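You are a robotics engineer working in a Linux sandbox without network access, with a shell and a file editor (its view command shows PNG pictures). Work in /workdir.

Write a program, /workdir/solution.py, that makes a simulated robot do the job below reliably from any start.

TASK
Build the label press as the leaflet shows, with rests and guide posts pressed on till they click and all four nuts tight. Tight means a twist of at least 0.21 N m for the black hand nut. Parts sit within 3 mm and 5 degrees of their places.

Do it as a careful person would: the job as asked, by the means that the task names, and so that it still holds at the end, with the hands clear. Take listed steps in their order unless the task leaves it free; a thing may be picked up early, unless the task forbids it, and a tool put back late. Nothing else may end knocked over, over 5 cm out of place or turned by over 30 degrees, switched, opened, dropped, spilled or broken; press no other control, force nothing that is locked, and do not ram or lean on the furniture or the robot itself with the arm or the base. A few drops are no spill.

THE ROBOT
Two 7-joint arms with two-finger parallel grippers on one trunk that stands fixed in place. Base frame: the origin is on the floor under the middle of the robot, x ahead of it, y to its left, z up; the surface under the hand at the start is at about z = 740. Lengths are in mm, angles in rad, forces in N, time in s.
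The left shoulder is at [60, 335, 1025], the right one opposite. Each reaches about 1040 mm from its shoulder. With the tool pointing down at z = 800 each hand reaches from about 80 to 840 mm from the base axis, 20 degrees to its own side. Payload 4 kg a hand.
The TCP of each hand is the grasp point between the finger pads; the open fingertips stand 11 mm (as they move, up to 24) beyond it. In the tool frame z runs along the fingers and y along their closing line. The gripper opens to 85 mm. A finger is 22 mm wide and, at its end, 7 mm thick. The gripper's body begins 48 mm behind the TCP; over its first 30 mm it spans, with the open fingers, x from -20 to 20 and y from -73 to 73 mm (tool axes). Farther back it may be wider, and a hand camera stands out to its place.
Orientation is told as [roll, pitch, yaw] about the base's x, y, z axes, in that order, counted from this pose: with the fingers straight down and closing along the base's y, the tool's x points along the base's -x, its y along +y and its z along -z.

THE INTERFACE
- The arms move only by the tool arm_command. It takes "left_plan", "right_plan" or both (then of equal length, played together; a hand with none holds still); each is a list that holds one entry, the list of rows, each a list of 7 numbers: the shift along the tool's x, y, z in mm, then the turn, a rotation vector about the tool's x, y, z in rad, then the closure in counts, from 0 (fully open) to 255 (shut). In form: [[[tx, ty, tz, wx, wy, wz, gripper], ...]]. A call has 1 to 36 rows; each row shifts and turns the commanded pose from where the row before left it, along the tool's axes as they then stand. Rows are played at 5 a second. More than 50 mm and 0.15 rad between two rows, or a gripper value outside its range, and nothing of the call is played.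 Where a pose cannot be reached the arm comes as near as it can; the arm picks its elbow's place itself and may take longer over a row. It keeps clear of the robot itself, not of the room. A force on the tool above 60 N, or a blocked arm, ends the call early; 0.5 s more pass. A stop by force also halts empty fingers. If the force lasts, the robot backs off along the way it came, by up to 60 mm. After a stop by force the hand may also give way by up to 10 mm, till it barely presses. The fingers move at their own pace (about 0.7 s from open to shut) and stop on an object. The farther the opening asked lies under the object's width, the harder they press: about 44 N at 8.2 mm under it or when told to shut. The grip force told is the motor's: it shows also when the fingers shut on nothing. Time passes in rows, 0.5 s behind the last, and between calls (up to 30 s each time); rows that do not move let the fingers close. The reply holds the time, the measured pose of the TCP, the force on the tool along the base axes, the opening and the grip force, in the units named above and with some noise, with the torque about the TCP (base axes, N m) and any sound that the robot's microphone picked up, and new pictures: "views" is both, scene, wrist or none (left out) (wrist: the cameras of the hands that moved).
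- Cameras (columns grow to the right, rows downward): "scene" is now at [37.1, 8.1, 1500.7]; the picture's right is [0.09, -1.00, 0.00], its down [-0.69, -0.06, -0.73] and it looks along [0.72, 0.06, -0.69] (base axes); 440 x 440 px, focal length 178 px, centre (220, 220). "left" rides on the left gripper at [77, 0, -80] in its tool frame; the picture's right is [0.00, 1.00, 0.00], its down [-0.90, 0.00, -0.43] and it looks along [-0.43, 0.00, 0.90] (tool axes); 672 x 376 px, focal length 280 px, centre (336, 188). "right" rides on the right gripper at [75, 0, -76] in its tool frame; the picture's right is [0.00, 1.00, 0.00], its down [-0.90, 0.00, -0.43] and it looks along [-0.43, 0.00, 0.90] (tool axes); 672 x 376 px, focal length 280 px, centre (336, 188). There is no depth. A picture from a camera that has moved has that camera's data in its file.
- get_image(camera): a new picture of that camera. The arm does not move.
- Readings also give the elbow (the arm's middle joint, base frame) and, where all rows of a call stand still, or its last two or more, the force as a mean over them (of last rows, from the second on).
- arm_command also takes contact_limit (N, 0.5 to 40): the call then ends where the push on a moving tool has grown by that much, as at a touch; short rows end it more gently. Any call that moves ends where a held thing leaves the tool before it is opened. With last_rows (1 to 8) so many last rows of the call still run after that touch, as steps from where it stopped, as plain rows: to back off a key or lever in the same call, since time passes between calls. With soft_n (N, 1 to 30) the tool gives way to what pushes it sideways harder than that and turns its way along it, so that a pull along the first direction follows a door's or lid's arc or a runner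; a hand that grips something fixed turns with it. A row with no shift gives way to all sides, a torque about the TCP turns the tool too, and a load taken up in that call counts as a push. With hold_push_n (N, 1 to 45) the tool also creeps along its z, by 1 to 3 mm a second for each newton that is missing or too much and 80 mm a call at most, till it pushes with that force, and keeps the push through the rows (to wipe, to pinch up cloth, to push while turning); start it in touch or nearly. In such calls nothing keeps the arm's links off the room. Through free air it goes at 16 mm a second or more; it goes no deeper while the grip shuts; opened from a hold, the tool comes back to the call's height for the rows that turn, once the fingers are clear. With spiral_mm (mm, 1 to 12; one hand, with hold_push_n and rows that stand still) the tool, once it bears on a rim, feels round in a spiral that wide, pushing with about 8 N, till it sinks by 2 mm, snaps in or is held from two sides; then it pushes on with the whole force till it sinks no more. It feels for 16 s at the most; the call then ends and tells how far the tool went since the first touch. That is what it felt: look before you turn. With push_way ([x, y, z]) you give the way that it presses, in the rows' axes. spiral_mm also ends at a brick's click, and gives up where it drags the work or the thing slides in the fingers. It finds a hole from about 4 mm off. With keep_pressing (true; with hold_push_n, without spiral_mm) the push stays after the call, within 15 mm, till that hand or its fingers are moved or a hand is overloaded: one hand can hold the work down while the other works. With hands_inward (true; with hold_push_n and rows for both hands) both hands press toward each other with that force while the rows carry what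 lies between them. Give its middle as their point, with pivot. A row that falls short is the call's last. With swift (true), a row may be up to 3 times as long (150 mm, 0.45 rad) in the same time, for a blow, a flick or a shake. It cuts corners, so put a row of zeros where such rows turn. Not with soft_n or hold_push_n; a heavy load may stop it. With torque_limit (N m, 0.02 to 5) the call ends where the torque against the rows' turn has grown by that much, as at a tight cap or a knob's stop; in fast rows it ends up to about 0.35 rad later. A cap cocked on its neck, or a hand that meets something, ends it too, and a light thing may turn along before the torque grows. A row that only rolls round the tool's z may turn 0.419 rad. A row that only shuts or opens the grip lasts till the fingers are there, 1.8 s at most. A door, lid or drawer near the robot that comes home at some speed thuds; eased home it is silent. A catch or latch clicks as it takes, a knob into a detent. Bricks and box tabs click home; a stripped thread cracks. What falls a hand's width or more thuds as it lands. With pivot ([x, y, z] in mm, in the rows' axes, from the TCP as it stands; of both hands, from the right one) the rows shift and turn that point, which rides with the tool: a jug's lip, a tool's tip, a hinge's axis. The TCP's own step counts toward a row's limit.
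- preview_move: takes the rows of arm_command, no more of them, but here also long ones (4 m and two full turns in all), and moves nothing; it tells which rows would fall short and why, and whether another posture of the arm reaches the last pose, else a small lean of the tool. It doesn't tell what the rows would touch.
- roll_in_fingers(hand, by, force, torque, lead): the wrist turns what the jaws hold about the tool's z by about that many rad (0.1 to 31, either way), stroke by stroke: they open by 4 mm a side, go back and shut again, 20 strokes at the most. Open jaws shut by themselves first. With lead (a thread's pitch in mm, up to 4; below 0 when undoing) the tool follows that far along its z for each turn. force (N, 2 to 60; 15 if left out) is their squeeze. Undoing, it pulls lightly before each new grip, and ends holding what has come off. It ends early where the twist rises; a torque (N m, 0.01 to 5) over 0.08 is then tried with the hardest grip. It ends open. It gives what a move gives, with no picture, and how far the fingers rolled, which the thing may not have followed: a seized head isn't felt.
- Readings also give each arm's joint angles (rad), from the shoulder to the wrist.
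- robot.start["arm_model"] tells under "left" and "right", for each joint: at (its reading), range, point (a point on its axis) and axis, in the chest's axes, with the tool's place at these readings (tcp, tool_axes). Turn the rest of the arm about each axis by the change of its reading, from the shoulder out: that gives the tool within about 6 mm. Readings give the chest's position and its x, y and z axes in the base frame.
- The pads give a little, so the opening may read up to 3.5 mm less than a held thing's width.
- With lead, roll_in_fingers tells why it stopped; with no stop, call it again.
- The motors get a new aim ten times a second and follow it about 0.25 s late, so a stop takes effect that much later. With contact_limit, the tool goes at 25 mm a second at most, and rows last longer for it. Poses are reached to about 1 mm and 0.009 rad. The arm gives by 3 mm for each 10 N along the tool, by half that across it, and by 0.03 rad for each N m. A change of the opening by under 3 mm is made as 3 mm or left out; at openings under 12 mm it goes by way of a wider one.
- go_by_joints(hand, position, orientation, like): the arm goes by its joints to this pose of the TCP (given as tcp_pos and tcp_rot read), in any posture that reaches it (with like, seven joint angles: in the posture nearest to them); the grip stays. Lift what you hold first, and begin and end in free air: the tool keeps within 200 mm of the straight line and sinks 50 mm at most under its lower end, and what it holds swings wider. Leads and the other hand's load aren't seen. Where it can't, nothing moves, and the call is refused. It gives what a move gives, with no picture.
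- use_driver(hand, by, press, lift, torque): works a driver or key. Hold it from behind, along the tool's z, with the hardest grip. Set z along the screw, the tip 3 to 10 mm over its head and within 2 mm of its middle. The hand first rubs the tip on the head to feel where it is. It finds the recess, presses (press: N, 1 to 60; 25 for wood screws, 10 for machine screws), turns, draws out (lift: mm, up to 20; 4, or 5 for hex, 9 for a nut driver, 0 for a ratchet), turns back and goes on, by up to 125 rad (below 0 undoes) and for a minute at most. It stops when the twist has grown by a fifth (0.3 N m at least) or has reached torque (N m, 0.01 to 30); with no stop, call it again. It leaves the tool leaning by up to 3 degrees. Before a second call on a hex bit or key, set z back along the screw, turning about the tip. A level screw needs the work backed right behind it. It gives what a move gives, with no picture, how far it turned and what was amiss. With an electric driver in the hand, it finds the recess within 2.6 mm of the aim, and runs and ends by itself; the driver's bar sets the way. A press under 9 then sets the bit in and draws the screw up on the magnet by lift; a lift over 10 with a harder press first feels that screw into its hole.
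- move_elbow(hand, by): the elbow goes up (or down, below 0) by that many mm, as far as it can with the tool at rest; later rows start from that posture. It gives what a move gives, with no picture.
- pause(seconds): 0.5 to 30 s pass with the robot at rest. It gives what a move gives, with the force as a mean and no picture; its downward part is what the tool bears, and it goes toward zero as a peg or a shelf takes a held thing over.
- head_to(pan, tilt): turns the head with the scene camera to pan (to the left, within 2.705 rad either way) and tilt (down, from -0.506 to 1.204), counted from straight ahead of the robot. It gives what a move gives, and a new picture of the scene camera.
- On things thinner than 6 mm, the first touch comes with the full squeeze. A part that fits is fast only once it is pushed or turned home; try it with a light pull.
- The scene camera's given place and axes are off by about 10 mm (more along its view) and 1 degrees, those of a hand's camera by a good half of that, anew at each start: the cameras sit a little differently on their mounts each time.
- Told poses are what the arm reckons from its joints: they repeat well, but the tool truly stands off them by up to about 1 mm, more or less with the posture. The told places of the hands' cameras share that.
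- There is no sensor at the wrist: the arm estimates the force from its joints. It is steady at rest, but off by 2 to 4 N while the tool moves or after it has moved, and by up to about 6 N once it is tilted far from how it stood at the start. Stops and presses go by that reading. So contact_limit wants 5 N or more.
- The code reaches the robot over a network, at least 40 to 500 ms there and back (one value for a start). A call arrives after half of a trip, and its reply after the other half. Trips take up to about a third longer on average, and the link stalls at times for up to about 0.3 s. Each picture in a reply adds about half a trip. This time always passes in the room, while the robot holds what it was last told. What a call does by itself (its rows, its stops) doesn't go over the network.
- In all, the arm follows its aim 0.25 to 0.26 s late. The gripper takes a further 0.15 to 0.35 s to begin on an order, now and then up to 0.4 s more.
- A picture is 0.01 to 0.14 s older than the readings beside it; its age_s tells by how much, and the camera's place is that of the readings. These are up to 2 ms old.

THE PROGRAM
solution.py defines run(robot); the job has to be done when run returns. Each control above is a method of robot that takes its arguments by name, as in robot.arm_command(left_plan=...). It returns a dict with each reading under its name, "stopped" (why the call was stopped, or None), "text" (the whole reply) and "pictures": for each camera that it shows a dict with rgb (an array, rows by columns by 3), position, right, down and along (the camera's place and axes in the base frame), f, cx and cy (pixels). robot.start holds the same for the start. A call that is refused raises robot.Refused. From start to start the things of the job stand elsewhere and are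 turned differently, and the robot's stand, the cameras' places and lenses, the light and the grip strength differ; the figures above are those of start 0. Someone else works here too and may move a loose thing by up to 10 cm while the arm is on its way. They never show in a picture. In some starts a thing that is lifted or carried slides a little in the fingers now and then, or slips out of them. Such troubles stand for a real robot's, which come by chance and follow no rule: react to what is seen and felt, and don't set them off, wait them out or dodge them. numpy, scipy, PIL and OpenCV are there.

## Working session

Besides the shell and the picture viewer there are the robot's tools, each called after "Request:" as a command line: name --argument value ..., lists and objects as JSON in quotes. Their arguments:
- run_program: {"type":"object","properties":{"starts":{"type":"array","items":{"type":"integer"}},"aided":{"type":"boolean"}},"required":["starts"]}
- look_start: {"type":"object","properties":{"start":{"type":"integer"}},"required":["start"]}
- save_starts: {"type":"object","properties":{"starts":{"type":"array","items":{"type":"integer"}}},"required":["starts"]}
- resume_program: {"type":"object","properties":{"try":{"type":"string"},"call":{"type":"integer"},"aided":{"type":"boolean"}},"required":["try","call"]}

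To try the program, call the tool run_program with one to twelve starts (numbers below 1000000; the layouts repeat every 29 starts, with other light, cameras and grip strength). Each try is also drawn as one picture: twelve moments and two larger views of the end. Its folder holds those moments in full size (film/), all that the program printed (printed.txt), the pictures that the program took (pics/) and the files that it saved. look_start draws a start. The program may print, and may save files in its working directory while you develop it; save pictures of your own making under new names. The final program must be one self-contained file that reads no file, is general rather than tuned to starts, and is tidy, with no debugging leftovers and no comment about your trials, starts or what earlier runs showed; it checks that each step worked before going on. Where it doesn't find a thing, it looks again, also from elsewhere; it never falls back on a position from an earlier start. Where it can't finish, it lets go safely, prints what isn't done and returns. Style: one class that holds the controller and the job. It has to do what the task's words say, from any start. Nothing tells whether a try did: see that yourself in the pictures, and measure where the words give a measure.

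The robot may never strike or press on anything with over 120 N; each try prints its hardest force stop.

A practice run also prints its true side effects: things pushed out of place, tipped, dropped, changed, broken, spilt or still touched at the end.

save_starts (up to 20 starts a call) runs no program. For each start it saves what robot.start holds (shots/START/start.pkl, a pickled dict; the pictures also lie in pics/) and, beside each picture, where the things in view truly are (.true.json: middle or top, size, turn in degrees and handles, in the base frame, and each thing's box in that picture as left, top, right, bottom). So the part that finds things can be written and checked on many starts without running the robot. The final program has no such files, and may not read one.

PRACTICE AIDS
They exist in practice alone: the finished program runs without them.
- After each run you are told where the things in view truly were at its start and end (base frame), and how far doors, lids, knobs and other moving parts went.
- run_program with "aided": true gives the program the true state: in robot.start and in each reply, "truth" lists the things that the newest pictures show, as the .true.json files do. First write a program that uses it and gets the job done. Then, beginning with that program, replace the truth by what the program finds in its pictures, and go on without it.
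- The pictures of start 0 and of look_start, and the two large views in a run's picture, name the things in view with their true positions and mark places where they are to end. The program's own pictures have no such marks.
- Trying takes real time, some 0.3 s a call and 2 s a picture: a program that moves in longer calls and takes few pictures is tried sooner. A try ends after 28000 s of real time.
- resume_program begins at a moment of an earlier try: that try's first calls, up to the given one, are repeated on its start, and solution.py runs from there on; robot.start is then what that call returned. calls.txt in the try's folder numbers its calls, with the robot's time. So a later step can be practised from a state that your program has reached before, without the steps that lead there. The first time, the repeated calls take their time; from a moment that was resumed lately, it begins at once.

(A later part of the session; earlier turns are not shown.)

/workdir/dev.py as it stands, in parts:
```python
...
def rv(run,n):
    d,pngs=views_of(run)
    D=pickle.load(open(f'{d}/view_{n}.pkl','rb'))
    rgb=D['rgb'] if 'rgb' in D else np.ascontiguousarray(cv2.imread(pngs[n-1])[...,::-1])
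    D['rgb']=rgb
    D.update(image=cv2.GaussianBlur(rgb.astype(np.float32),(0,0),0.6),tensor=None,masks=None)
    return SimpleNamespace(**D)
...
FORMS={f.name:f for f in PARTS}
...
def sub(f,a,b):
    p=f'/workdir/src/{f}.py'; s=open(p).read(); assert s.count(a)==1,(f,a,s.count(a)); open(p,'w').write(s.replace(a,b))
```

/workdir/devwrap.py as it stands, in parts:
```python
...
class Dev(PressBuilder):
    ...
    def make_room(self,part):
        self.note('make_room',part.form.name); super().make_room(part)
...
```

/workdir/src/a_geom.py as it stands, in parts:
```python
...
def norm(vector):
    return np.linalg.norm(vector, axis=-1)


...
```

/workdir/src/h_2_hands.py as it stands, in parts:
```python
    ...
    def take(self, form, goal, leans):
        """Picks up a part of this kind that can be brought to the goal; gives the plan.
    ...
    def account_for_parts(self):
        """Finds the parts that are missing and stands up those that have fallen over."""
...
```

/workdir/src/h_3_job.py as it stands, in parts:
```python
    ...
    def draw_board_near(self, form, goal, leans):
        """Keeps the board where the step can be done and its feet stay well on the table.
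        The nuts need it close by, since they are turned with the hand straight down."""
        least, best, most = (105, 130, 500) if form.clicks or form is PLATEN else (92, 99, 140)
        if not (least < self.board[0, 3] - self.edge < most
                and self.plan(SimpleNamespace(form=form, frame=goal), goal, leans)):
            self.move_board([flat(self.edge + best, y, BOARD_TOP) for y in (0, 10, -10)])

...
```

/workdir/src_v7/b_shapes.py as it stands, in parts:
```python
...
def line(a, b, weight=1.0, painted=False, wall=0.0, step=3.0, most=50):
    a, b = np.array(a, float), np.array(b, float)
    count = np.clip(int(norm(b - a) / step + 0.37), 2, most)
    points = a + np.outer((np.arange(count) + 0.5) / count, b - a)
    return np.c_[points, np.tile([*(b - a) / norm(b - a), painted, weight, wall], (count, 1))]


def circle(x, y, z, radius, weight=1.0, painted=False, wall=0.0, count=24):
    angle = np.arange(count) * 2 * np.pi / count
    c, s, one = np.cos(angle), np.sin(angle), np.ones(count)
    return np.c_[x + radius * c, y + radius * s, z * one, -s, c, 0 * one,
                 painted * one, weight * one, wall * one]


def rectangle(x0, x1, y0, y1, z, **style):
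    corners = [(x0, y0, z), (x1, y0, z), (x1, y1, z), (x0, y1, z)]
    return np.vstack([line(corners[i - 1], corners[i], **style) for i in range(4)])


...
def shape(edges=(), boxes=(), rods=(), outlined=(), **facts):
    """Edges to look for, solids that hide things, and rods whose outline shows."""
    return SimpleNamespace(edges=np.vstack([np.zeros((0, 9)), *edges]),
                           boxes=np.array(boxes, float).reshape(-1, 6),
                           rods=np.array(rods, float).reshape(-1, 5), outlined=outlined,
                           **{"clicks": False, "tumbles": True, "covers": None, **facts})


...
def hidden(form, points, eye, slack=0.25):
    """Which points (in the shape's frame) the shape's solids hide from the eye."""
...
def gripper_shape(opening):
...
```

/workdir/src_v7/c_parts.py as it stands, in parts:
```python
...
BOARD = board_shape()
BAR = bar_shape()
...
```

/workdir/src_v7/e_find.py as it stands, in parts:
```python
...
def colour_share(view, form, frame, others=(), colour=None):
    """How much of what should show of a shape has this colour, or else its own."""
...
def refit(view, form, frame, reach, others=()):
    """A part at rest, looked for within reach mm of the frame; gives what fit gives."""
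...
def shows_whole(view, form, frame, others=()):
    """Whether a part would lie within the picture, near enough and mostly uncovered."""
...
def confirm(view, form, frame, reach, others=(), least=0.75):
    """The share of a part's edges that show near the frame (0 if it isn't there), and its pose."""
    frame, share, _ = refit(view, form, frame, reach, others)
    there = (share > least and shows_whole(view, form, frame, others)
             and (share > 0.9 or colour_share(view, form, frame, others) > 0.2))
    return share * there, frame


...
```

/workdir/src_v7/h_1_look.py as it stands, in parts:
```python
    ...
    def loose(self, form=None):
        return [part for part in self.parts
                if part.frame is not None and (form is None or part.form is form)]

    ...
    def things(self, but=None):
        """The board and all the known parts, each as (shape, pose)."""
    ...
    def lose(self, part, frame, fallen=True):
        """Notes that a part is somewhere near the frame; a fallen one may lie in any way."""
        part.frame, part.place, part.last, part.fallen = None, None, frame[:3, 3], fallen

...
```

```bash
cd /workdir && cat m49.py && cat dev.py && cat devwrap.py && cat build.sh && ls runs | tail -40
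```

```text
# share of the wanted part in the look before a pick
from dev import *
import re,sys,collections
R=collections.defaultdict(list)
for f in sorted(sum((glob.glob(f'runs/{r}*/log.txt') for r in sys.argv[1:]),[])):
    run=f.split('/')[1]; cur=None
    for l in open(f):
        m=re.match(r'pick (.*) <(\S+) (\S+) (\S+) \| (\S+) (\S+) (\S+)>',l)
        if m: cur=m; continue
        m=re.match(r'  #\d+ view (\d+)',l)
        if m and cur:
            v=rv(run,int(m[1])); form=FORMS[cur[1]]; p=np.array([float(cur[i]) for i in (2,3,4)])
            W=[(FORMS[n],F) for n,F in v.world]; k=min(range(len(W)),key=lambda i:norm(W[i][1][:3,3]-p)+1e3*(W[i][0] is not form))
            others=[(BOARD,v.board)]+[(FORMS[n],v.board@P) for n,P in v.fitted]+W[:k]+W[k+1:]
            F,share,_=refit(v,form,W[k][1],7,others)
            R[form.name].append((share,colour_share(v,form,W[k][1],others),run,v.n,norm((F-W[k][1])[:3,3]))); cur=None
for n,r in R.items():
    r.sort(); print(n,len(r),np.percentile([x[0] for x in r],[10,25,50]).round(2))
    print('    ',' | '.join(f'{x[0]:.2f} c{x[1]:.2f} {x[2][:3]}/{x[2][-3:]}/{x[3]}' for x in r if x[0]<0.85)[:900])
import pickle,os
for f in ['a_geom','b_shapes','c_parts','d_fit','e_find']:
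    if os.path.exists(f'/workdir/src/{f}.py'): exec(compile(open(f'/workdir/src/{f}.py').read(),f,'exec'))
np.set_printoptions(precision=2,suppress=True,linewidth=170)
R0=np.diag([-1.,1.,-1.])
def campose(pic):
    R=np.array([pic['right'],pic['down'],pic['along']]).T; u,_,vt=np.linalg.svd(R); return pose(pic['position'],u@vt)
def toolpose(last,hand): return pose(last[hand+'_tcp_pos'],Rotation.from_euler('xyz',last[hand+'_tcp_rot']).as_matrix()@R0)
def mount(hand,start=0):
    st=pickle.load(open(f'/workdir/shots/{start}/start.pkl','rb')); return inverse(toolpose(st,hand))@campose(st['pictures'][hand])
def mkview(pic,last,hand,fix=np.eye(4)):
    R=np.array([pic['right'],pic['down'],pic['along']]).T; u,_,vt=np.linalg.svd(R)
    told=pose(pic['position'],u@vt)
    tool=toolpose(last,hand) if hand+'_tcp_pos' in last else told@inverse(mount(hand))
    return SimpleNamespace(rgb=pic['rgb'],image=cv2.GaussianBlur(pic['rgb'].astype(np.float32),(0,0),0.6),told=told,camera=told@fix,f=pic['f'],centre=np.array([pic['cx'],pic['cy']])-0.5,tool=tool,opening=last.get(hand+'_opening',85),grain=4.0,hand=hand,tensor=None,masks=None)
def lv(d,n,hand,fix=np.eye(4)):
    p=pickle.load(open(f'/workdir/runs/{d}/pic_{n}.pkl','rb')); return mkview(p['pic'],p['last'],hand,fix)
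def draw(view,items,sc=2,others=(),crop=None,grip=False):
    im=cv2.resize(np.ascontiguousarray(view.rgb[...,::-1]),None,fx=sc,fy=sc,interpolation=cv2.INTER_CUBIC)
    allp=[]
    for form,frame in items:
        m=match_edges(view,form,frame,others,1.5)
        if not len(m.points): continue
        px=project(view,carry(frame,m.points)); allp.append(px)
        for p,w,o in zip(px,m.weights,m.offsets):
            cv2.circle(im,tuple(((p+0.5)*sc*16-8).astype(int)),16,(255,0,255) if w>0 and abs(o)<1 else (0,0,255),-1,cv2.LINE_AA,4)
    if grip:
        for b in gripper_shape(view.opening).boxes[1:]:
            e=np.vstack([rectangle(*b[:4],b[4],step=1),rectangle(*b[:4],b[5],step=1),uprights(*b,step=1)])
            for p in project(view,carry(view.tool,e[:,:3])):
                if abs(p).max()<2000: cv2.circle(im,tuple(((p+0.5)*sc).astype(int)),0,(0,255,255),-1)
    if crop and allp:
        p=np.vstack(allp)*sc; c=(p.min(0)+p.max(0))/2; r=max(p.max(0)-p.min(0))/2+15
        M=np.array([[crop/2/r,0,crop/2-c[0]*crop/2/r],[0,crop/2/r,crop/2-c[1]*crop/2/r]])
        im=cv2.warpAffine(im,M,(crop,crop),flags=cv2.INTER_LINEAR)
    elif crop: im=np.zeros((crop,crop,3),np.uint8)
    return im
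def sheet(ims,cols,name='/workdir/v/a.png'):
    ims=list(ims)
    while len(ims)%cols: ims.append(ims[0]*0)
    cv2.imwrite(name,np.vstack([np.hstack(ims[i:i+cols]) for i in range(0,len(ims),cols)]))
_line=line
def frozen(build):
    """keeps the sample counts of the first build"""
    counts=[]
    def run(D):
        global line
        i=[0]
        def ln(a,b,weight=1.0,painted=False,step=3.0):
            if i[0]>=len(counts): counts.append(len(_line(a,b,weight,painted,step)))
            n=counts[i[0]]; i[0]+=1
            return _line(a,b,weight,painted,norm(np.array(b,float)-a)/n)
        line=ln
        try: return build(D)
        finally: line=_line
    return run

import glob,json
def views_of(run):
    d=f'/workdir/runs/{run}'
    pngs=[p for p in sorted(glob.glob(d+'/pics/*.png')) if not os.path.basename(p).startswith('000_')]
    return d,pngs
def rv(run,n):
    d,pngs=views_of(run)
    D=pickle.load(open(f'{d}/view_{n}.pkl','rb'))
    rgb=D['rgb'] if 'rgb' in D else np.ascontiguousarray(cv2.imread(pngs[n-1])[...,::-1])
    D['rgb']=rgb
    D.update(image=cv2.GaussianBlur(rgb.astype(np.float32),(0,0),0.6),tensor=None,masks=None)
    return SimpleNamespace(**D)
def raw(v,sc=1,label=None):
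    im=cv2.resize(np.ascontiguousarray(v.rgb[...,::-1]),None,fx=sc,fy=sc,interpolation=cv2.INTER_CUBIC if sc>1 else cv2.INTER_AREA)
    cv2.putText(im,str(label if label is not None else v.n),(5,15),0,0.5,(0,255,255),1)
    return im

def offline(run,i):
    """the controller with a saved state and no robot"""
    G={}; exec(compile(open('/workdir/solution.py').read(),'solution.py','exec'),G)
    b=G['Dev'].__new__(G['Dev']); b.load(pickle.load(open(f'/workdir/runs/{run}/state_{i}.pkl','rb'))); b.note=lambda *a: print(*[G['_fmt'](x) for x in a])
    return SimpleNamespace(**G),b
FORMS={f.name:f for f in PARTS}
def zoom(v,point,r,size=400,items=()):
    c=project(v,np.array(point,float)); k=size/2/r
    M=np.array([[k,0,size/2-k*c[0]],[0,k,size/2-k*c[1]]])
    im=cv2.warpAffine(np.ascontiguousarray(v.rgb[...,::-1]),M,(size,size),flags=cv2.INTER_CUBIC)
    for form,F in items:
        e,px,n=visible_edges(v,form,F)
        for p in px: cv2.circle(im,tuple(((p*k+M[:,2])*16).astype(int)),14,(255,255,0),-1,cv2.LINE_AA,4)
    cv2.putText(im,str(v.n),(5,15),0,0.5,(0,255,255),1)
    return im
def held_of(run,n):
    name,F=pickle.load(open(f'/workdir/runs/{run}/held_{n}.pkl','rb')); return FORMS[name],F
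def sub(f,a,b):
    p=f'/workdir/src/{f}.py'; s=open(p).read(); assert s.count(a)==1,(f,a,s.count(a)); open(p,'w').write(s.replace(a,b))


# ================= development wrapper
import pickle as _pk, time as _time, os as _os, traceback as _tb
np.set_printoptions(precision=2,suppress=True,linewidth=200)
_FORMS={f.name:f for f in PARTS}
def _fmt(a):
    if isinstance(a,(float,np.floating)): return '%.2f'%a
    if isinstance(a,np.ndarray) and a.shape==(4,4): return '<%.1f %.1f %.1f | %.1f %.1f %.1f>'%(*a[:3,3],*np.degrees(Rotation.from_matrix(a[:3,:3]).as_euler('xyz')))
    return str(a)
_fit=fit; _last=[None,None]
def fit(*a,**k):
    r=_fit(*a,**k); _last[1]=_last[0]; _last[0]=(a[2],*r); return r
class Dev(PressBuilder):
    nview=0; ncall=0; KEEP=('aim','closure','mount','offset','board','board_home','edge','nview','ncall')
    def note(self,*a):
        with open('log.txt','a') as f: f.write(' '.join(_fmt(x) for x in a)+'\n')
    def say(self,*a):
        self.note(*a); print(' '.join(_fmt(x) for x in a))
    def call(self,control,**k):
        self.ncall+=1
        s=super().call(control,**k); r=self.reading
        hands=[h for h in SIDE if h+'_plan' in k or k.get('hand')==h] or list(SIDE)
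        extra=[l for l in r['text'].split('\n') if not l.startswith(('left_','right_','chest','head','time_s','left joints','right joints'))]
        for h in hands:
            T=self.tool(h); n=len(k[h+'_plan'][0]) if h+'_plan' in k else control
            A=self.aim[h]
            for row in k.get(h+'_plan',[[]])[0]: A=A@pose(row[:3],row[3:6])
            e=np.degrees(turn_of(T@inverse(A)))
            self.note(f"  #{self.ncall} {r['time_s']} {h[0]} {n} {np.round(T[:3,3],1)} hd {np.degrees(heading_of(T)):.0f} err {np.round((T-A)[:3,3],1)} {np.round(e,1)} F {r[h+'_force']} T {r[h+'_torque']} op {r[h+'_opening']}/{r[h+'_gripper_force']} J {np.round(r[h+'_joint angles'],1)}",' '.join(extra)[:700])
        return s
    def look(self,hand):
        v=super().look(hand); self.ncall+=1; self.nview+=1; v.n=self.nview; v.hand=hand; v.call=self.ncall
        _pk.dump(dict({k:x for k,x in vars(v).items() if k not in('image','tensor','masks')},rgb=self._rgb,truth=self._truth,board=self.board,world=[(p.form.name,p.frame) for p in self.loose()],fitted=[(p.form.name,p.place) for p in self.fitted()],held=self.held and (self.held.part.form.name,self.held.held)),open(f'view_{self.nview}.pkl','wb'))
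        self.note(f"  #{self.ncall} view {self.nview} {hand}")
        return v
    def take_in(self,view,*a,**k):
        was=[p.frame for p in self.parts]; super().take_in(view,*a,**k)
        ch=[(p.form.name.split()[-1],None if w is None else w[:2,3].round().tolist(),None if p.frame is None else p.frame[:2,3].round().tolist()) for p,w in zip(self.parts,was) if (w is None)!=(p.frame is None) or (w is not None and norm((w-p.frame)[:3,3])>6)]
        if ch: self.note('  take_in',' '.join(f'{n}:{a}->{b}' for n,a,b in ch))
    def pick(self,plan):
        t=plan.part.frame@plan.tool
        self.note('pick',plan.part.form.name,plan.part.frame,plan.hand,'cost',plan.cost,'w',plan.width,plan.opening,'hd %.0f lean %.0f'%(np.degrees(heading_of(t)),180-np.degrees(tilt_of(t))))
        ok=super().pick(plan); self.note('picked',ok); return ok
    def see_held(self,view,plan):
        was=view.tool@plan.held
        _pk.dump((plan.part.form.name,was),open(f'held_{view.n}.pkl','wb'))
        f=None
        try:
            f=super().see_held(view,plan); return f
        finally:
            last=_last[0] if f is None else next(x for x in _last[::-1] if x[1] is f)
            f=last[1]; H=flat(*was[:3,3],heading_of(view.tool))
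            self.note('  held',f,'share',last[2],'moved',(inverse(H)@f)[:3,3],np.degrees(H[:3,:3].T@turn_of(f@inverse(was))))
    def see_board(self,view,*a,**k):
        try: return super().see_board(view,*a,**k)
        finally: self.note('  board',_last[0][1],'share',*_last[0][2:])
    def sits(self,hand,form,place):
        n=self.nview; ok=super().sits(hand,form,place); seat,f,share,_=_last[0]
        self.note('check',ok,'views',self.nview-n,share,(inverse(seat)@f)[:3,3],np.degrees(turn_of(inverse(seat)@f))); return ok
    def put_on(self,plan,place,entry):
        t=super().put_on(plan,place,entry); self.note('put_on left',self.tool(plan.hand)[2,3]-t[2,3]); return t
    def touch(self,hand,goal,limit,*a):
        left=super().touch(hand,goal,limit,*a); self.note('  touch',limit,'left',left); return left
    def look_closely(self,part,point):
        t=_time.process_time(); super().look_closely(part,point)
        self.note('closely',part.form.name,np.array(point),'views',self.nview-3,'->',part.frame,'cpu',_time.process_time()-t)
    def find(self,part):
        self.note('find',part.form.name,part.last,'fallen',part.fallen); super().find(part); self.note('found',part.frame)
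    def stand_up(self,part):
        self.note('stand_up',part.form.name,part.frame); super().stand_up(part)
    def put_down(self,plan,spot):
        self.note('put_down',plan.part.form.name,spot,plan.hand,'w',plan.width,'tool',spot@inverse(plan.held)); super().put_down(plan,spot)
    def make_room(self,part):
        self.note('make_room',part.form.name); super().make_room(part)
    def slide_board(self,goal):
        self.note('slide',self.board,'->',goal); super().slide_board(goal); self.note('slid',self.board)
    def save(self,i):
        D={k:getattr(self,k) for k in self.KEEP if hasattr(self,k)}
        D['parts']=[(p.form.name,{k:x for k,x in vars(p).items() if k!='form'}) for p in self.parts]
        _pk.dump(D,open(f'state_{i}.pkl','wb'))
    def load(self,D):
        D=dict(D); self.held=None; self.clicked=False; self.edge=510.
        for k,x in D.items(): setattr(self,k,[SimpleNamespace(**{'form':_FORMS[n],'last':None,'fallen':False,**d}) for n,d in x] if k=='parts' else x)
        if 'board_home' not in D: self.board_home=self.board
    first=0; last=99
    def steps(self):
        def wrapped(i,name,step):
            tries=[0]
            def go():
                if not tries[0]: self.save(i); self.note('=== step',i,name,'after call',self.ncall,'t',self.reading['time_s'])
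                tries[0]+=1
                try: step()
                except Exception as e:
                    self.say('TROUBLE step',i,repr(e)); self.note(_tb.format_exc()); raise
                self.save(i+1)
            return go
        return [(name,wrapped(i,name,step)) for i,(name,step) in enumerate(super().steps()) if self.first<=i<=self.last]
    def clear_hands(self):
        self.note('clear_hands')
        try: super().clear_hands()
        except Exception as e:
            self.say('TROUBLE clearing',repr(e)); self.note(_tb.format_exc()); raise
    def go(self,first=0,last=99):
        self.first,self.last=first,last; self.build(); self.say('calls',self.ncall,'t',self.reading['time_s'])
class _Spy:
    def __init__(self,robot): self._r=robot
    def __getattr__(self,k): return getattr(self._r,k)
    def get_image(self,camera):
        r=self._r.get_image(camera=camera); self.owner._rgb=r['pictures'][camera]['rgb']; self.owner._truth=r.get('truth'); return r
def dev(robot,state=None,cls=None):
    spy=_Spy(robot)
    if state is not None:
        import base64
        D=_pk.loads(base64.b64decode(state))
        st=dict(robot.start); st['pictures']={h:dict(position=[0,0,0],right=[1,0,0],down=[0,1,0],along=[0,0,1]) for h in SIDE}; spy.start=st
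    b=(cls or Dev)(spy); spy.owner=b
    if state is not None: b.load(D)
    return b
#!/bin/bash
cd /workdir; cat src/a_geom.py src/b_shapes.py src/c_parts.py src/d_fit.py src/e_find.py src/f_arm.py src/g_ctl.py $(ls src/h_*.py 2>/dev/null) "$@" > solution.py; python3 -c "import ast;ast.parse(open('/workdir/solution.py').read())"
034_start2
034_start20
034_start27
035_start154
035_start155
035_start156
035_start157
035_start158
035_start159
035_start160
035_start161
035_start162
035_start163
035_start164
035_start165
036_start166
036_start167
036_start168
036_start169
036_start170
036_start171
036_start172
036_start173
036_start174
036_start175
036_start176
036_start177
037_start178
037_start179
037_start180
037_start181
037_start182
037_start183
037_start184
037_start185
037_start186
037_start187
037_start188
037_start189
038_start185
```

```bash
cd /workdir && cat src/a_geom.py src/g_ctl.py; cat t_slip.py; cat t1.py
```

```text
"""Builds the label press in the order of its leaflet.

The hand cameras are calibrated on the press board, and the parts are found by their colour and
their edges. Each part is looked at once more in the fingers, lined up over its pins or studs and
set down by touch. Rests and guide posts are pressed till they click, the nuts are turned till the
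twist has risen, and every other part is checked in a picture. A part that has been moved or has
slipped is looked for, stood up if need be, and taken again. The board is drawn within reach for
the work and slid back at the end.

Lengths are in mm, angles in rad, forces in N.
"""
import re
from contextlib import suppress
from functools import lru_cache, partial
from itertools import islice, product
from types import SimpleNamespace

import cv2
import numpy as np
from scipy.spatial.transform import Rotation

rad = np.radians


# ---------------------------------------------------------------- poses (4 x 4, mm)

def pose(position=(0, 0, 0), turn=(0, 0, 0)):
    """A pose from a position and a rotation vector or matrix."""
    result = np.eye(4)
    turn = np.asarray(turn, float)
    result[:3, :3] = turn if turn.ndim == 2 else cv2.Rodrigues(turn)[0]
    result[:3, 3] = position
    return result


def flat(x, y, z, yaw=0.0):
    return pose((x, y, z), (0, 0, yaw))


def inverse(frame):
    return pose(-frame[:3, :3].T @ frame[:3, 3], frame[:3, :3].T)


def carry(frame, points):
    return np.asarray(points, float) @ frame[:3, :3].T + frame[:3, 3]


def shifted(frame, by):
    return pose(frame[:3, 3] + by, frame[:3, :3])


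def raised(frame, by):
    return shifted(frame, (0, 0, by))


def at_least(frame, height):
    return raised(frame, max(0, height - frame[2, 3]))


def turn_of(frame):
    return Rotation.from_matrix(frame[:3, :3]).as_rotvec()


def yaw_of(frame):
    return np.arctan2(frame[1, 0] - frame[0, 1], frame[0, 0] + frame[1, 1])


def tilt_of(frame):
    return np.arccos(np.clip(frame[2, 2], -1, 1))


def wrap(angle, period=2 * np.pi):
    return (angle + period / 2) % period - period / 2


def norm(vector):
    return np.linalg.norm(vector, axis=-1)


def alike(a, b, distance, angle):
    return norm((a - b)[:3, 3]) < distance and norm(turn_of(inverse(a) @ b)) < angle


def about_point(frame, point, turn):
    """A pose turned about a point of its own by a rotation vector in its own axes."""
    return frame @ pose(point, turn) @ pose(-np.asarray(point))


def tool_pose(position, heading, lean):
    """The fingers lean from straight down toward the heading; the camera is on top."""
    return flat(*position, heading) @ pose(turn=(0, -lean, 0)) @ pose(turn=(np.pi, 0, 0))


# ---------------------------------------------------------------- the controller and the job

FINGERS_DOWN = np.diag([-1.0, 1.0, -1.0])
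SHORT = "fell short"


class PressBuilder:
    """Drives the two arms and builds the press. A loose part has a frame, a fitted one a place
    on the board, a missing one neither. What does not work out raises RuntimeError."""

    def __init__(self, robot):
        self.robot = robot
        self.reading = robot.start
        self.aim = {hand: self.tool(hand) for hand in SIDE}
        self.closure = {hand: 0.0 for hand in SIDE}
        self.mount = {hand: inverse(self.tool(hand)) @ camera_pose(robot.start["pictures"][hand])
                      for hand in SIDE}
        self.offset = {hand: np.eye(4) for hand in SIDE}
        self.board = self.board_home = None
        self.edge = np.inf
        self.parts = [SimpleNamespace(form=form, frame=None, place=None, last=None, fallen=False)
                      for form in PARTS for _ in range(form.count)]
        self.held = None
        self.clicked = False
        self.misses, self.chance = 0, np.random.default_rng(0)

    # ------------------------------------------------------------ moving

    def tool(self, hand):
        turn = Rotation.from_euler("xyz", self.reading[hand + "_tcp_rot"]).as_matrix()
        return pose(self.reading[hand + "_tcp_pos"], turn @ FINGERS_DOWN)

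    def opening(self, hand):
        return self.reading[hand + "_opening"]

    def call(self, control, **arguments):
        """Works a control; gives why it stopped early, or an empty text."""
        self.reading = getattr(self.robot, control)(**arguments)
        self.clicked |= bool(re.search(r"heard:.*(snap|click)", self.reading["text"]))
        return self.reading["stopped"] or ""

    def play(self, ways, **options):
        """Takes each hand through its tool poses, one a row; gives why it stopped early."""
        stopped = ""
        for first in range(0, max(len(poses) for poses in ways.values()), 36):
            plans = {}
            for hand, poses in ways.items():
                poses = [self.aim[hand], *poses[first:first + 36]]
                steps = [inverse(a) @ b for a, b in zip(poses, poses[1:])]
                plans[hand + "_plan"] = [[[*step[:3, 3].tolist(), *turn_of(step).tolist(),
                                           self.closure[hand]] for step in steps]]
            stopped = self.call("arm_command", **plans, **options)
            for hand, poses in ways.items():
                self.aim[hand] = poses[first:first + 36][-1]
                if not alike(self.tool(hand), self.aim[hand], 15, 0.1):
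                    stopped = stopped or SHORT
            if stopped:
                self.aim.update({hand: self.tool(hand) for hand in ways})
            if self.held and ("left the tool" in stopped or not self.grips(self.held)):
                plan, self.held = self.held, None
                self.lose(plan.part, self.tool(plan.hand) @ plan.held)
                raise RuntimeError(f"the {plan.part.form.name} slipped out of the fingers")
            if stopped:
                break
        return stopped

    def move(self, hand, *goals, step=42.0, **options):
        poses = [self.aim[hand]]
        for goal in goals:
            poses += way(poses[-1], goal, step)
        poses = [within_reach(hand, tool) for tool in poses[1:] + poses[-1:]]
        return self.play({hand: poses}, **options)

    def touch(self, hand, goal, limit, step=1.5):
        """Goes toward the goal till it meets that force; gives the height that is left."""
        self.aim[hand] = self.tool(hand)
        self.move(hand, goal, step=step, contact_limit=limit)
        return self.tool(hand)[2, 3] - goal[2, 3]

    def travel(self, hand, goal):
        """Goes up clear of everything, across, and down to the goal. If the arm falls short,
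        it tries once more from its usual posture."""
        for again in (False, True):
            if again:
                self.settle(hand)
            stopped = self.move(hand, at_least(self.aim[hand], 870), at_least(goal, 870), goal)
            if not stopped:
                return
            if stopped != SHORT:
                raise RuntimeError(f"the {hand} arm met something on its way")

    def set_jaws(self, hand, opening):
        self.closure[hand] = closure_for(opening)
        self.play({hand: [self.aim[hand]]})

    def home(self, hand):
        return tool_pose((490, 530 * SIDE[hand], 980), 0, LEAN)

    def park(self, *hands):
        for hand in hands:
            if not alike(self.aim[hand], self.home(hand), 30, 0.2):
                self.travel(hand, self.home(hand))

    def go_over(self, hand, goal):
        """Brings an empty hand to the goal, open, with the other one out of the way."""
        self.park(*(other for other in SIDE if other != hand))
        self.closure[hand] = 0.0
        self.travel(hand, goal)

    def settle(self, hand):
        """Takes the arm home in its usual posture, with the camera riding on top of the hand."""
        goal = self.home(hand)
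        if self.aim[hand][2, 3] < 950:
            self.move(hand, at_least(self.aim[hand], 900), goal)
        angles = Rotation.from_matrix(goal[:3, :3] @ FINGERS_DOWN).as_euler("xyz")
        self.call("go_by_joints", hand=hand, position=goal[:3, 3].tolist(),
                  orientation=angles.tolist(), like=[0, 0.4, 0, 1.8, 0, 0.5, 0])
        self.aim[hand] = self.tool(hand)

import inspect as _insp
class Slippy(Dev):
    """lets go of the carried part at a random row"""
    P=0.45; rng=None; streak=0
    def call(self,control,**k):
        if self.reading['time_s']>5200 and not getattr(self,'late',0): self.late=1; raise ValueError('late')
        if self.rng is None: self.rng=np.random.default_rng(int(abs(self.reading['left_tcp_pos'][0]*977+self.reading['right_tcp_pos'][1]*131+SEED*7919)))
        fn=[f.function for f in _insp.stack(0)[1:5]]
        if self.held and 'bring' in fn and 'put_down' not in fn and control=='arm_command':
            if self.streak<1 and self.rng.random()<self.P:
                self.streak+=1
                h=self.held.hand; rows=[list(r) for r in k[h+'_plan'][0]]
                i=int(self.rng.integers(1,len(rows))); rows=rows[:i+3]
                for r in rows[i:]: r[6]=closure_for(self.held.width+10)
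                self.note('INJECT',self.held.part.form.name,'row',i,'of',len(k[h+'_plan'][0]))
                super().call(control,**{h+'_plan':[rows]}); self.closure[h]=closure_for(self.held.width+10)
                return 'the held thing left the tool'
            self.streak=0
        return super().call(control,**k)
    def attempt(self,step):
        seen=[]
        def guarded():
            try: step()
            except RuntimeError as e:
                if 'slipped' not in str(e) and str(e) in seen: raise KeyError(str(e))
                seen.append(str(e)); raise
        try: super().attempt(guarded)
        except (KeyError,RuntimeError) as e:
            self.say('GIVEN UP',e); self.clear_hands()
            raise
    def tighten(self,plan,tool):
        if FAST:
            self.held=None; self.call("roll_in_fingers",hand=plan.hand,by=4,lead=1.25,torque=0.3); self.aim[plan.hand]=self.tool(plan.hand); self.closure[plan.hand]=closure_for(self.opening(plan.hand))
            self.play({plan.hand:[raised(self.aim[plan.hand],z) for z in (10,40,70)]}); self.settle(plan.hand); self.travel(plan.hand,raised(tool,60)); return True
        return super().tighten(plan,tool)
SEED=0; FAST=False
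def run(robot):
    dev(robot,cls=Slippy).go()
def run(robot):
    dev(robot).go()
```

```bash
cd /workdir && cp -r src src_v8 && cat > m50.py <<'EOF'
# bar: share in the pick view for several sizes of the top face
from dev import *
import re,sys,collections
def cases(name,runs):
    for f in sorted(sum((glob.glob(f'runs/{r}*/log.txt') for r in runs),[])):
        run=f.split('/')[1]; cur=None
        for l in open(f):
            m=re.match(r'pick (.*) <(\S+) (\S+) (\S+) \| (\S+) (\S+) (\S+)>',l)
            if m: cur=m if m[1]==name else None; continue
            m=re.match(r'  #\d+ view (\d+)',l)
            if m and cur:
                v=rv(run,int(m[1])); form=FORMS[cur[1]]; p=np.array([float(cur[i]) for i in (2,3,4)])
                W=[(FORMS[n],F) for n,F in v.world]; k=min(range(len(W)),key=lambda i:norm(W[i][1][:3,3]-p)+1e3*(W[i][0] is not form))
                others=[(BOARD,v.board)]+[(FORMS[n],v.board@P) for n,P in v.fitted]+W[:k]+W[k+1:]
                yield run,v,W[k][1],others; cur=None
if __name__=='__main__':
    C=list(cases('hinge bar',['035','036','037']))
    print(len(C))
    def bar(x,y,z):
        edges=[rectangle(-x,x,-y,y,z,most=36)]
        for side in (-1,1):
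            edges+=[circle(-5,side*55,36,3.4,count=16)]
            edges+=[line((xx,side*103,5),(xx,side*122,5),weight=0.25) for xx in (8,16)]
        f=SimpleNamespace(**vars(BAR)); f.edges=np.vstack(edges); return f
    for x,y,z in [(21,100,10),(20.6,99.6,10),(20.3,99.6,10),(20,99.6,10),(20.3,99.2,10),(20,99,10),(20.6,99.6,9.5),(21,100,9),(20.6,99.6,9),(20.3,99.6,9)]:
        B=bar(x,y,z); s=[refit(v,B,F,7,o)[1] for run,v,F,o in C]
        print(x,y,z,np.percentile(s,[0,10,25,50,75]).round(2),np.mean(s).round(3))
EOF
python3 m50.py
```

```text
55
21 100 10 [0.52 0.64 0.74 0.83 0.88] 0.801
20.6 99.6 10 [0.75 0.81 0.85 0.91 0.93] 0.892
20.3 99.6 10 [0.66 0.75 0.81 0.86 0.91] 0.854
20 99.6 10 [0.55 0.62 0.65 0.68 0.75] 0.7
20.3 99.2 10 [0.62 0.8  0.85 0.89 0.93] 0.878
20 99 10 [0.54 0.57 0.64 0.71 0.8 ] 0.719
20.6 99.6 9.5 [0.51 0.65 0.71 0.76 0.8 ] 0.752
21 100 9 [0.61 0.79 0.86 0.9  0.93] 0.881
20.6 99.6 9 [0.51 0.65 0.71 0.76 0.8 ] 0.752
20.3 99.6 9 [0.51 0.65 0.71 0.76 0.8 ] 0.752
```

```bash
cd /workdir && cat > m51.py <<'EOF'
from m50 import *
import dev
C=list(cases('hinge bar',['035','036','037']))
def bar(x,y,z,r=3.4):
    edges=[rectangle(-x,x,-y,y,z,most=36)]
    for side in (-1,1):
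        edges+=[circle(-5,side*55,36,r,count=16)]
        edges+=[line((xx,side*103,5),(xx,side*122,5),weight=0.25) for xx in (8,16)]
    f=SimpleNamespace(**vars(BAR)); f.edges=np.vstack(edges); return f
for x,y,z in [(20.7,99.6,10),(20.6,99.6,10),(20.5,99.6,10),(20.6,99.4,10),(20.5,99.4,10),(20.5,99.2,10),(20.6,99.2,10),(20.6,99.0,10)]:
    B=bar(x,y,z); s=[refit(v,B,F,7,o)[1] for run,v,F,o in C]
    print(x,y,z,np.percentile(s,[0,10,25,50,75]).round(2),np.mean(s).round(3))
for name in ('white guide post','red rubber rest','black hand nut','white platen','brass strip','printing screen','blue bearing block','yellow bearing top'):
    C=list(cases(name,['035','036','037']))
    s=np.array([refit(v,FORMS[name],F,7,o)[1] for run,v,F,o in C])
    print(name,len(s),np.sort(s)[:14].round(2))
EOF
python3 m51.py
```

```text
20.7 99.6 10 [0.62 0.79 0.84 0.91 0.93] 0.888
20.6 99.6 10 [0.75 0.81 0.85 0.91 0.93] 0.892
20.5 99.6 10 [0.77 0.81 0.84 0.91 0.93] 0.891
20.6 99.4 10 [0.71 0.82 0.88 0.92 0.94] 0.9
20.5 99.4 10 [0.77 0.81 0.87 0.91 0.94] 0.899
20.5 99.2 10 [0.79 0.85 0.9  0.93 0.94] 0.915
20.6 99.2 10 [0.78 0.86 0.9  0.93 0.94] 0.916
20.6 99.0 10 [0.77 0.82 0.87 0.92 0.94] 0.899
white guide post 88 [0.21 0.56 0.69 0.93 0.93 0.94 0.95 0.95 0.95 0.95 0.95 0.96 0.96 0.96]
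red rubber rest 84 [0.75 0.77 0.78 0.85 0.9  0.93 0.93 0.93 0.93 0.93 0.94 0.94 0.94 0.94]
black hand nut 232 [0.51 0.51 0.52 0.52 0.53 0.54 0.54 0.55 0.55 0.55 0.56 0.56 0.57 0.57]
white platen 49 [0.87 0.88 0.88 0.91 0.97 0.99 0.99 0.99 0.99 0.99 0.99 0.99 0.99 0.99]
brass strip 78 [0.89 0.89 0.9  0.93 0.93 0.94 0.96 0.96 0.96 0.96 0.96 0.97 0.97 0.97]
printing screen 36 [0.79 0.92 0.97 0.97 0.97 0.98 0.98 0.98 0.98 0.98 0.98 0.99 0.99 0.99]
blue bearing block 86 [0.89 0.92 0.92 0.92 0.92 0.93 0.93 0.93 0.93 0.94 0.94 0.95 0.95 0.95]
yellow bearing top 79 [0.89 0.89 0.9  0.9  0.91 0.91 0.93 0.93 0.94 0.95 0.95 0.95 0.95 0.95]
```

```bash
cd /workdir && cat > /tmp/x.py <<'EOF'
import sys; sys.path.insert(0,'/workdir')
from dev import sub
sub('c_parts','edges = [rectangle(-21, 21, -100, 100, 10, most=36)]','edges = [rectangle(-20.55, 20.55, -99.3, 99.3, 10, most=36)]')
sub('d_fit','''    edges = edges[~hidden(form, edges[:, :3], eye)]
''','''    sight = edges[:, :3] - eye
    end_on = norm(np.cross(edges[:, 3:6], sight)) < 0.1 * norm(sight)
    edges = edges[~hidden(form, edges[:, :3], eye) & ~end_on]
''')
EOF
python3 /tmp/x.py; cat > m52.py <<'EOF'
from m50 import *
for name in ('hinge bar','white guide post','red rubber rest','black hand nut','white platen','brass strip','printing screen','blue bearing block','yellow bearing top'):
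    C=list(cases(name,['035','036','037']))
    s=sorted((round(refit(v,FORMS[name],F,7,o)[1],2),run[:3]+'/'+run[-3:],v.n) for run,v,F,o in C)
    if 'nut' in name: print([x[0] for x in s if x[1]=='037/189']); s=[x for x in s if x[1]!='037/189']
    print(name,len(s),s[:7])
EOF
python3 m52.py
```

```text
hinge bar 55 [(np.float64(0.73), '035/165', 66), (np.float64(0.83), '036/166', 58), (np.float64(0.84), '035/163', 50), (np.float64(0.84), '035/163', 57), (np.float64(0.84), '035/164', 52), (np.float64(0.84), '036/168', 53), (np.float64(0.84), '037/187', 190)]
white guide post 88 [(np.float64(0.32), '037/184', 24), (np.float64(0.93), '035/157', 29), (np.float64(0.93), '035/159', 29), (np.float64(0.94), '037/180', 44), (np.float64(0.95), '036/167', 29), (np.float64(0.95), '036/170', 26), (np.float64(0.95), '036/173', 30)]
red rubber rest 84 [(np.float64(0.75), '037/179', 42), (np.float64(0.77), '035/159', 20), (np.float64(0.85), '037/186', 56), (np.float64(0.93), '035/159', 23), (np.float64(0.93), '035/160', 20), (np.float64(0.93), '036/174', 20), (np.float64(0.93), '037/183', 34)]
[np.float64(0.51), np.float64(0.51), np.float64(0.52), np.float64(0.53), np.float64(0.54), np.float64(0.55), np.float64(0.55), np.float64(0.55), np.float64(0.55), np.float64(0.56), np.float64(0.56), np.float64(0.57), np.float64(0.57), np.float64(0.58), np.float64(0.58), np.float64(0.59), np.float64(0.96), np.float64(1.0)]
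black hand nut 214 [(np.float64(0.88), '036/172', 91), (np.float64(0.93), '036/168', 80), (np.float64(0.94), '036/169', 72), (np.float64(0.94), '036/170', 68), (np.float64(0.95), '035/157', 72), (np.float64(0.95), '035/163', 98), (np.float64(0.96), '035/154', 61)]
white platen 49 [(np.float64(0.87), '037/187', 17), (np.float64(0.88), '035/163', 17), (np.float64(0.88), '037/178', 24), (np.float64(0.91), '037/185', 24), (np.float64(0.97), '037/186', 24), (np.float64(0.99), '035/154', 17), (np.float64(0.99), '035/156', 17)]
brass strip 78 [(np.float64(0.89), '035/165', 94), (np.float64(0.89), '037/187', 212), (np.float64(0.9), '035/165', 39), (np.float64(0.93), '036/168', 77), (np.float64(0.93), '037/187', 145), (np.float64(0.94), '035/154', 32), (np.float64(0.96), '035/154', 39)]
printing screen 36 [(np.float64(0.79), '037/186', 136), (np.float64(0.92), '037/183', 146), (np.float64(0.97), '035/155', 70), (np.float64(0.97), '035/164', 82), (np.float64(0.97), '036/177', 70), (np.float64(0.98), '035/163', 85), (np.float64(0.98), '035/165', 90)]
blue bearing block 86 [(np.float64(0.89), '036/171', 41), (np.float64(0.92), '035/163', 40), (np.float64(0.93), '036/168', 47), (np.float64(0.93), '037/187', 150), (np.float64(0.94), '037/179', 59), (np.float64(0.95), '035/163', 37), (np.float64(0.95), '036/168', 50)]
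yellow bearing top 79 [(np.float64(0.89), '037/184', 152), (np.float64(0.9), '036/172', 82), (np.float64(0.91), '036/168', 61), (np.float64(0.91), '036/171', 59), (np.float64(0.91), '037/187', 193), (np.float64(0.93), '035/160', 57), (np.float64(0.93), '036/176', 51)]
```

```bash
cd /workdir && cat > /tmp/x.py <<'EOF'
import sys; sys.path.insert(0,'/workdir')
from dev import sub
sub('h_1_look','''        """Brings the poses of the loose parts up to date; the wanted one has to show."""
        for part in self.loose():
            others = self.things(but=part)
            if part is wanted or shows_whole(view, part.form, part.frame, others):
                share, frame = confirm(view, part.form, part.frame, 7, others, 0.62)
                if share:
                    part.frame = frame
                elif part is wanted or colour_share(view, part.form, part.frame, others) < 0.15:
                    self.lose(part, part.frame, fallen=False)
''','''        """Brings the poses of the loose parts up to date. The wanted one has to show; if it
        fails to time and again, it may be lying the wrong way up."""
        for part in self.loose():
            others = self.things(but=part)
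            if part is wanted or shows_whole(view, part.form, part.frame, others):
                share, frame = confirm(view, part.form, part.frame, 7, others, 0.68)
                if share:
                    part.frame = frame
                elif part is wanted:
                    self.misses += 1
                    self.lose(part, part.frame, fallen=self.misses > 1)
                elif colour_share(view, part.form, part.frame, others) < 0.15:
                    self.lose(part, part.frame, fallen=False)
''')
sub('b_shapes','''    form = shape(boxes=[*gripper_shape(opening).boxes,
                        (36, 100, -65, 65, -115, -65), (-45, 45, -45, 45, -310, -140)])
''','''    form = shape(boxes=[*gripper_shape(opening).boxes, (-55, -33, -20, 20, -122, -80),
                        (36, 100, -65, 65, -115, -65), (-45, 45, -45, 45, -310, -140)])
''')
sub('f_arm','within = 55 + opening / 2 if camera_high else 320','within = 110 if camera_high else 320')
sub('h_2_hands','''        if not plan:
            return self.make_room(part)
''','''        if not plan or self.misses > 3:
            self.misses = 0
            return self.make_room(part)
''')
sub('h_2_hands','''        for place, stance in product(sorted(places, key=lambda at: norm(at - near[:2])), stances):
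''','''        places.sort(key=lambda place: norm(place - near[:2]))
        for room, place, stance in product((room, room / 2), places, stances):
''')
sub('h_2_hands','''    def take(self, form, goal, leans):
        """Picks up a part of this kind that can be brought to the goal; gives the plan.
        One that no hand can bring there directly is first set down within reach."""
''','''    def take(self, form, place, leans):
        """Picks up a part of this kind that can be brought to its place; gives the plan.
        One that no hand can bring there directly is first set down within reach."""
''')
sub('h_2_hands','''        for _ in range(8):
            self.account_for_parts()
            parts = sorted(''','''        for number in range(8):
            self.draw_board_near(form, place, leans, anyway=number > 3)
            self.account_for_parts()
            goal = self.board @ place
            parts = sorted(''')
sub('h_3_job','''    def draw_board_near(self, form, goal, leans):
''','''    def draw_board_near(self, form, place, leans, anyway):
''')
sub('h_3_job','''        if not (least < self.board[0, 3] - self.edge < most
                and self.plan(SimpleNamespace(form=form, frame=goal), goal, leans)):
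''','''        goal = self.board @ place
        if anyway or not (least < self.board[0, 3] - self.edge < most
                          and self.plan(SimpleNamespace(form=form, frame=goal), goal, leans)):
''')
sub('h_3_job','''        self.draw_board_near(form, self.board @ reached, leans)
        plan = self.take(form, self.board @ reached, leans)
''','''        plan = self.take(form, reached, leans)
''')
EOF
python3 /tmp/x.py; awk 'length>100' src/*.py; ./build.sh devwrap.py t1.py && (time python3 fake.py 3 | tail -5; time python3 fake.py 7 | tail -5)
```

```text
  close 0.2 ['play', 'bring', 'fit_part', 'go', 'attempt'] 0 29 [ 754. -457.  772.]
The press is built.
calls 359 t 532.00
cpu 33 carries 21
The press is built.
calls 343 t 490.80
cpu 35 carries 20
real	0m33.030s
user	0m30.987s
sys	0m2.244s

real	0m35.694s
user	0m33.346s
sys	0m2.506s
```

```bash
cd /workdir && cat fake.py | head -120; python3 fake.py 3 | tail -30
```

```text
# offline stand-in: perfect arms and perfect sight; checks the flow, the row limits and collisions along the ways
import sys,os,pickle,time,warnings; warnings.simplefilter('ignore')
import numpy as np
from types import SimpleNamespace as NS
def make(start,slips=(),topple=None,verbose=False):
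    G={}; exec(compile(open('/workdir/solution.py').read(),'solution.py','exec'),G); g=NS(**G)
    G['in_sight']=lambda v,p,*a: np.ones(len(p),bool)
    D=pickle.load(open(f'/workdir/runs/016_start{start}/state_2.pkl','rb'))
    class Refused(Exception): pass
    class R:
        def __init__(s):
            s.Refused=Refused; s.T={h:g.tool_pose((560,400*d,950),0,g.LEAN) for h,d in g.SIDE.items()}; s.op={h:85. for h in g.SIDE}; s.t=0; s.n=0; s.worst={}
            s.start=s.read(); s.start['pictures']={h:dict(position=[0,0,0],right=[1,0,0],down=[0,1,0],along=[0,0,1]) for h in g.SIDE}
        def read(s,stopped=None,text=''):
            r=dict(stopped=stopped,text=text,time_s=round(s.t,1))
            for h,T in s.T.items():
                r.update({h+'_tcp_pos':T[:3,3].tolist(),h+'_tcp_rot':g.Rotation.from_matrix(T[:3,:3]@g.FINGERS_DOWN).as_euler('xyz').tolist(),h+'_opening':s.op[h],h+'_joint angles':[0]*7,h+'_force':0,h+'_torque':0,h+'_gripper_force':0})
            return r
        def go_by_joints(s,hand,position,orientation,like):
            s.T[hand]=g.pose(position,g.Rotation.from_euler('xyz',orientation).as_matrix()@g.FINGERS_DOWN); return s.read()
        def roll_in_fingers(s,hand,**k): s.op[hand]=44.; return s.read('rose to the torque','fingers rolled: 20')
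        def arm_command(s,**k):
            b=s.b; text=''; s.n+=1
            plans={h:k[h+'_plan'][0] for h in g.SIDE if h+'_plan' in k}
            assert len({len(p) for p in plans.values()})==1
            for h,rows in plans.items():
                assert 1<=len(rows)<=36
                fn=[f.function for f in __import__('inspect').stack(0)[1:9]]
                if rows[0][6]==255 and s.op[h]!=0:
                    if 'grasp' in fn: s.op[h]=s.plan.width
                    elif 'slide_board' in fn: s.op[h]=19. if b.filled(g.pose((-70,105.5,0))) else 10.
                    elif not b.held: s.op[h]=0
                elif rows[0][6]<255: s.op[h]=float(np.interp(rows[0][6],(0,50,100,150,200,255),(85,68.3,52.4,35.2,18.4,0)))
                things=b.things(but=b.held and b.held.part) if b.board is not None else []
                pts=g.points_of(things) if things else None
                for i,r in enumerate(rows):
                    assert np.linalg.norm(r[:3])<=50 and (np.linalg.norm(r[3:6])<=0.15 or (np.linalg.norm(r[3:5])<1e-6 and np.linalg.norm(r[:3])<1e-6 and abs(r[5])<0.419)),(fn,i,r)
                    s.T[h]=s.T[h]@g.pose(r[:3],r[3:6]); s.t+=0.2
                    if g.stretch(h,s.T[h])>725: print('  far',fn[2:6],g.stretch(h,s.T[h]),s.T[h][:3,3].round())
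                    if pts is not None and not {'slide_board','press_on'}&set(fn) and 'touch' not in fn:
                        near=pts[g.norm(pts-s.T[h][:3,3])<200]
                        d=g.distance_to(g.hand_shape(round(s.op[h])),s.T[h],near[::2]) if len(near) else 99
                        if b.held and 'bring' in fn and len(near) and i>1: d=min(d,g.distance_to(b.held.part.form,s.T[h]@b.held.held,near))
                        if d<0.5 and not ({'let_go','set_jaws'}&set(fn) and i<3): print('  close',round(d,1),fn[2:7],i,len(rows),s.T[h][:3,3].round())
                    if b.held and 'bring' in fn and i==len(rows)//2:
                        s.carries=getattr(s,'carries',0)+1
                        if s.carries in slips:
                            F=s.T[h]@b.held.held; F=g.flat(*F[:3,3],g.yaw_of(F))@g.pose(turn=topple or (0,0,0)); f=b.held.part.form
                            onb=g.distance_to(g.BOARD,b.board,np.array([[*F[:2,3],750]]))<15
                            b.held.part.true=g.raised(F,(g.BOARD_TOP if onb else g.TABLE)-g.lowest(f,F)); s.op[h]=0
                            return s.read('the held thing left the tool')
                if 'press_on' in fn and 'touch' in fn: text='heard: snap'
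            return s.read(None,text)
    r=R()
    class B(g.Dev):
        def note(s,*a):
            if verbose and not str(a[0]).startswith((' ','Trace')): print(*[g._fmt(x) for x in a])
        def save(s,i): pass
        def look(s,hand): return NS(tool=s.tool(hand),n=0,camera=s.tool(hand)@g.pose((77,0,-80),np.array([[0,1,0],[-.9,0,-.436],[-.436,0,.9]]).T),f=280.,centre=np.array([336.,188.]))
        def take_in(s,*a): pass
        def see_board(s,*a): return s.board
        def see_held(s,view,plan): return view.tool@plan.held
        def sits(s,hand,form,place): return True
        def grasp(s,plan): r.plan=plan; return super().grasp(plan)
        def put_down(s,plan,spot): plan.part.true=spot; super().put_down(plan,spot)
        def find(s,part):
            s.look_at('left' if part.last[1]>0 else 'right',part.last,290); s.look_round(part.last); part.frame=part.true; part.fallen=False
    b=B(r); r.b=b; b.load(D); b.aim=dict(r.T)
    for p in b.parts:
        if p.frame is None: p.frame=g.flat(600,0,g.TABLE) if p.form is g.STRIP else g.flat(755,-458,g.TABLE)
    return g,b,r
if __name__=='__main__':
    os.chdir('/tmp'); a=sys.argv
    g,b,r=make(int(a[1]),eval(a[2]) if len(a)>2 else (),eval(a[3]) if len(a)>3 else None,len(a)>4)
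    t=time.time(); b.go(1,99); print('cpu',round(time.time()-t), 'carries',r.carries)
  close 0.2 ['play', 'bring', 'fit_part', 'go', 'attempt'] 0 29 [ 754. -457.  772.]
The press is built.
calls 359 t 532.00
cpu 34 carries 21
```

```bash
cd /workdir && ./build.sh devwrap.py t_slip.py
```

```text
(no output)
```

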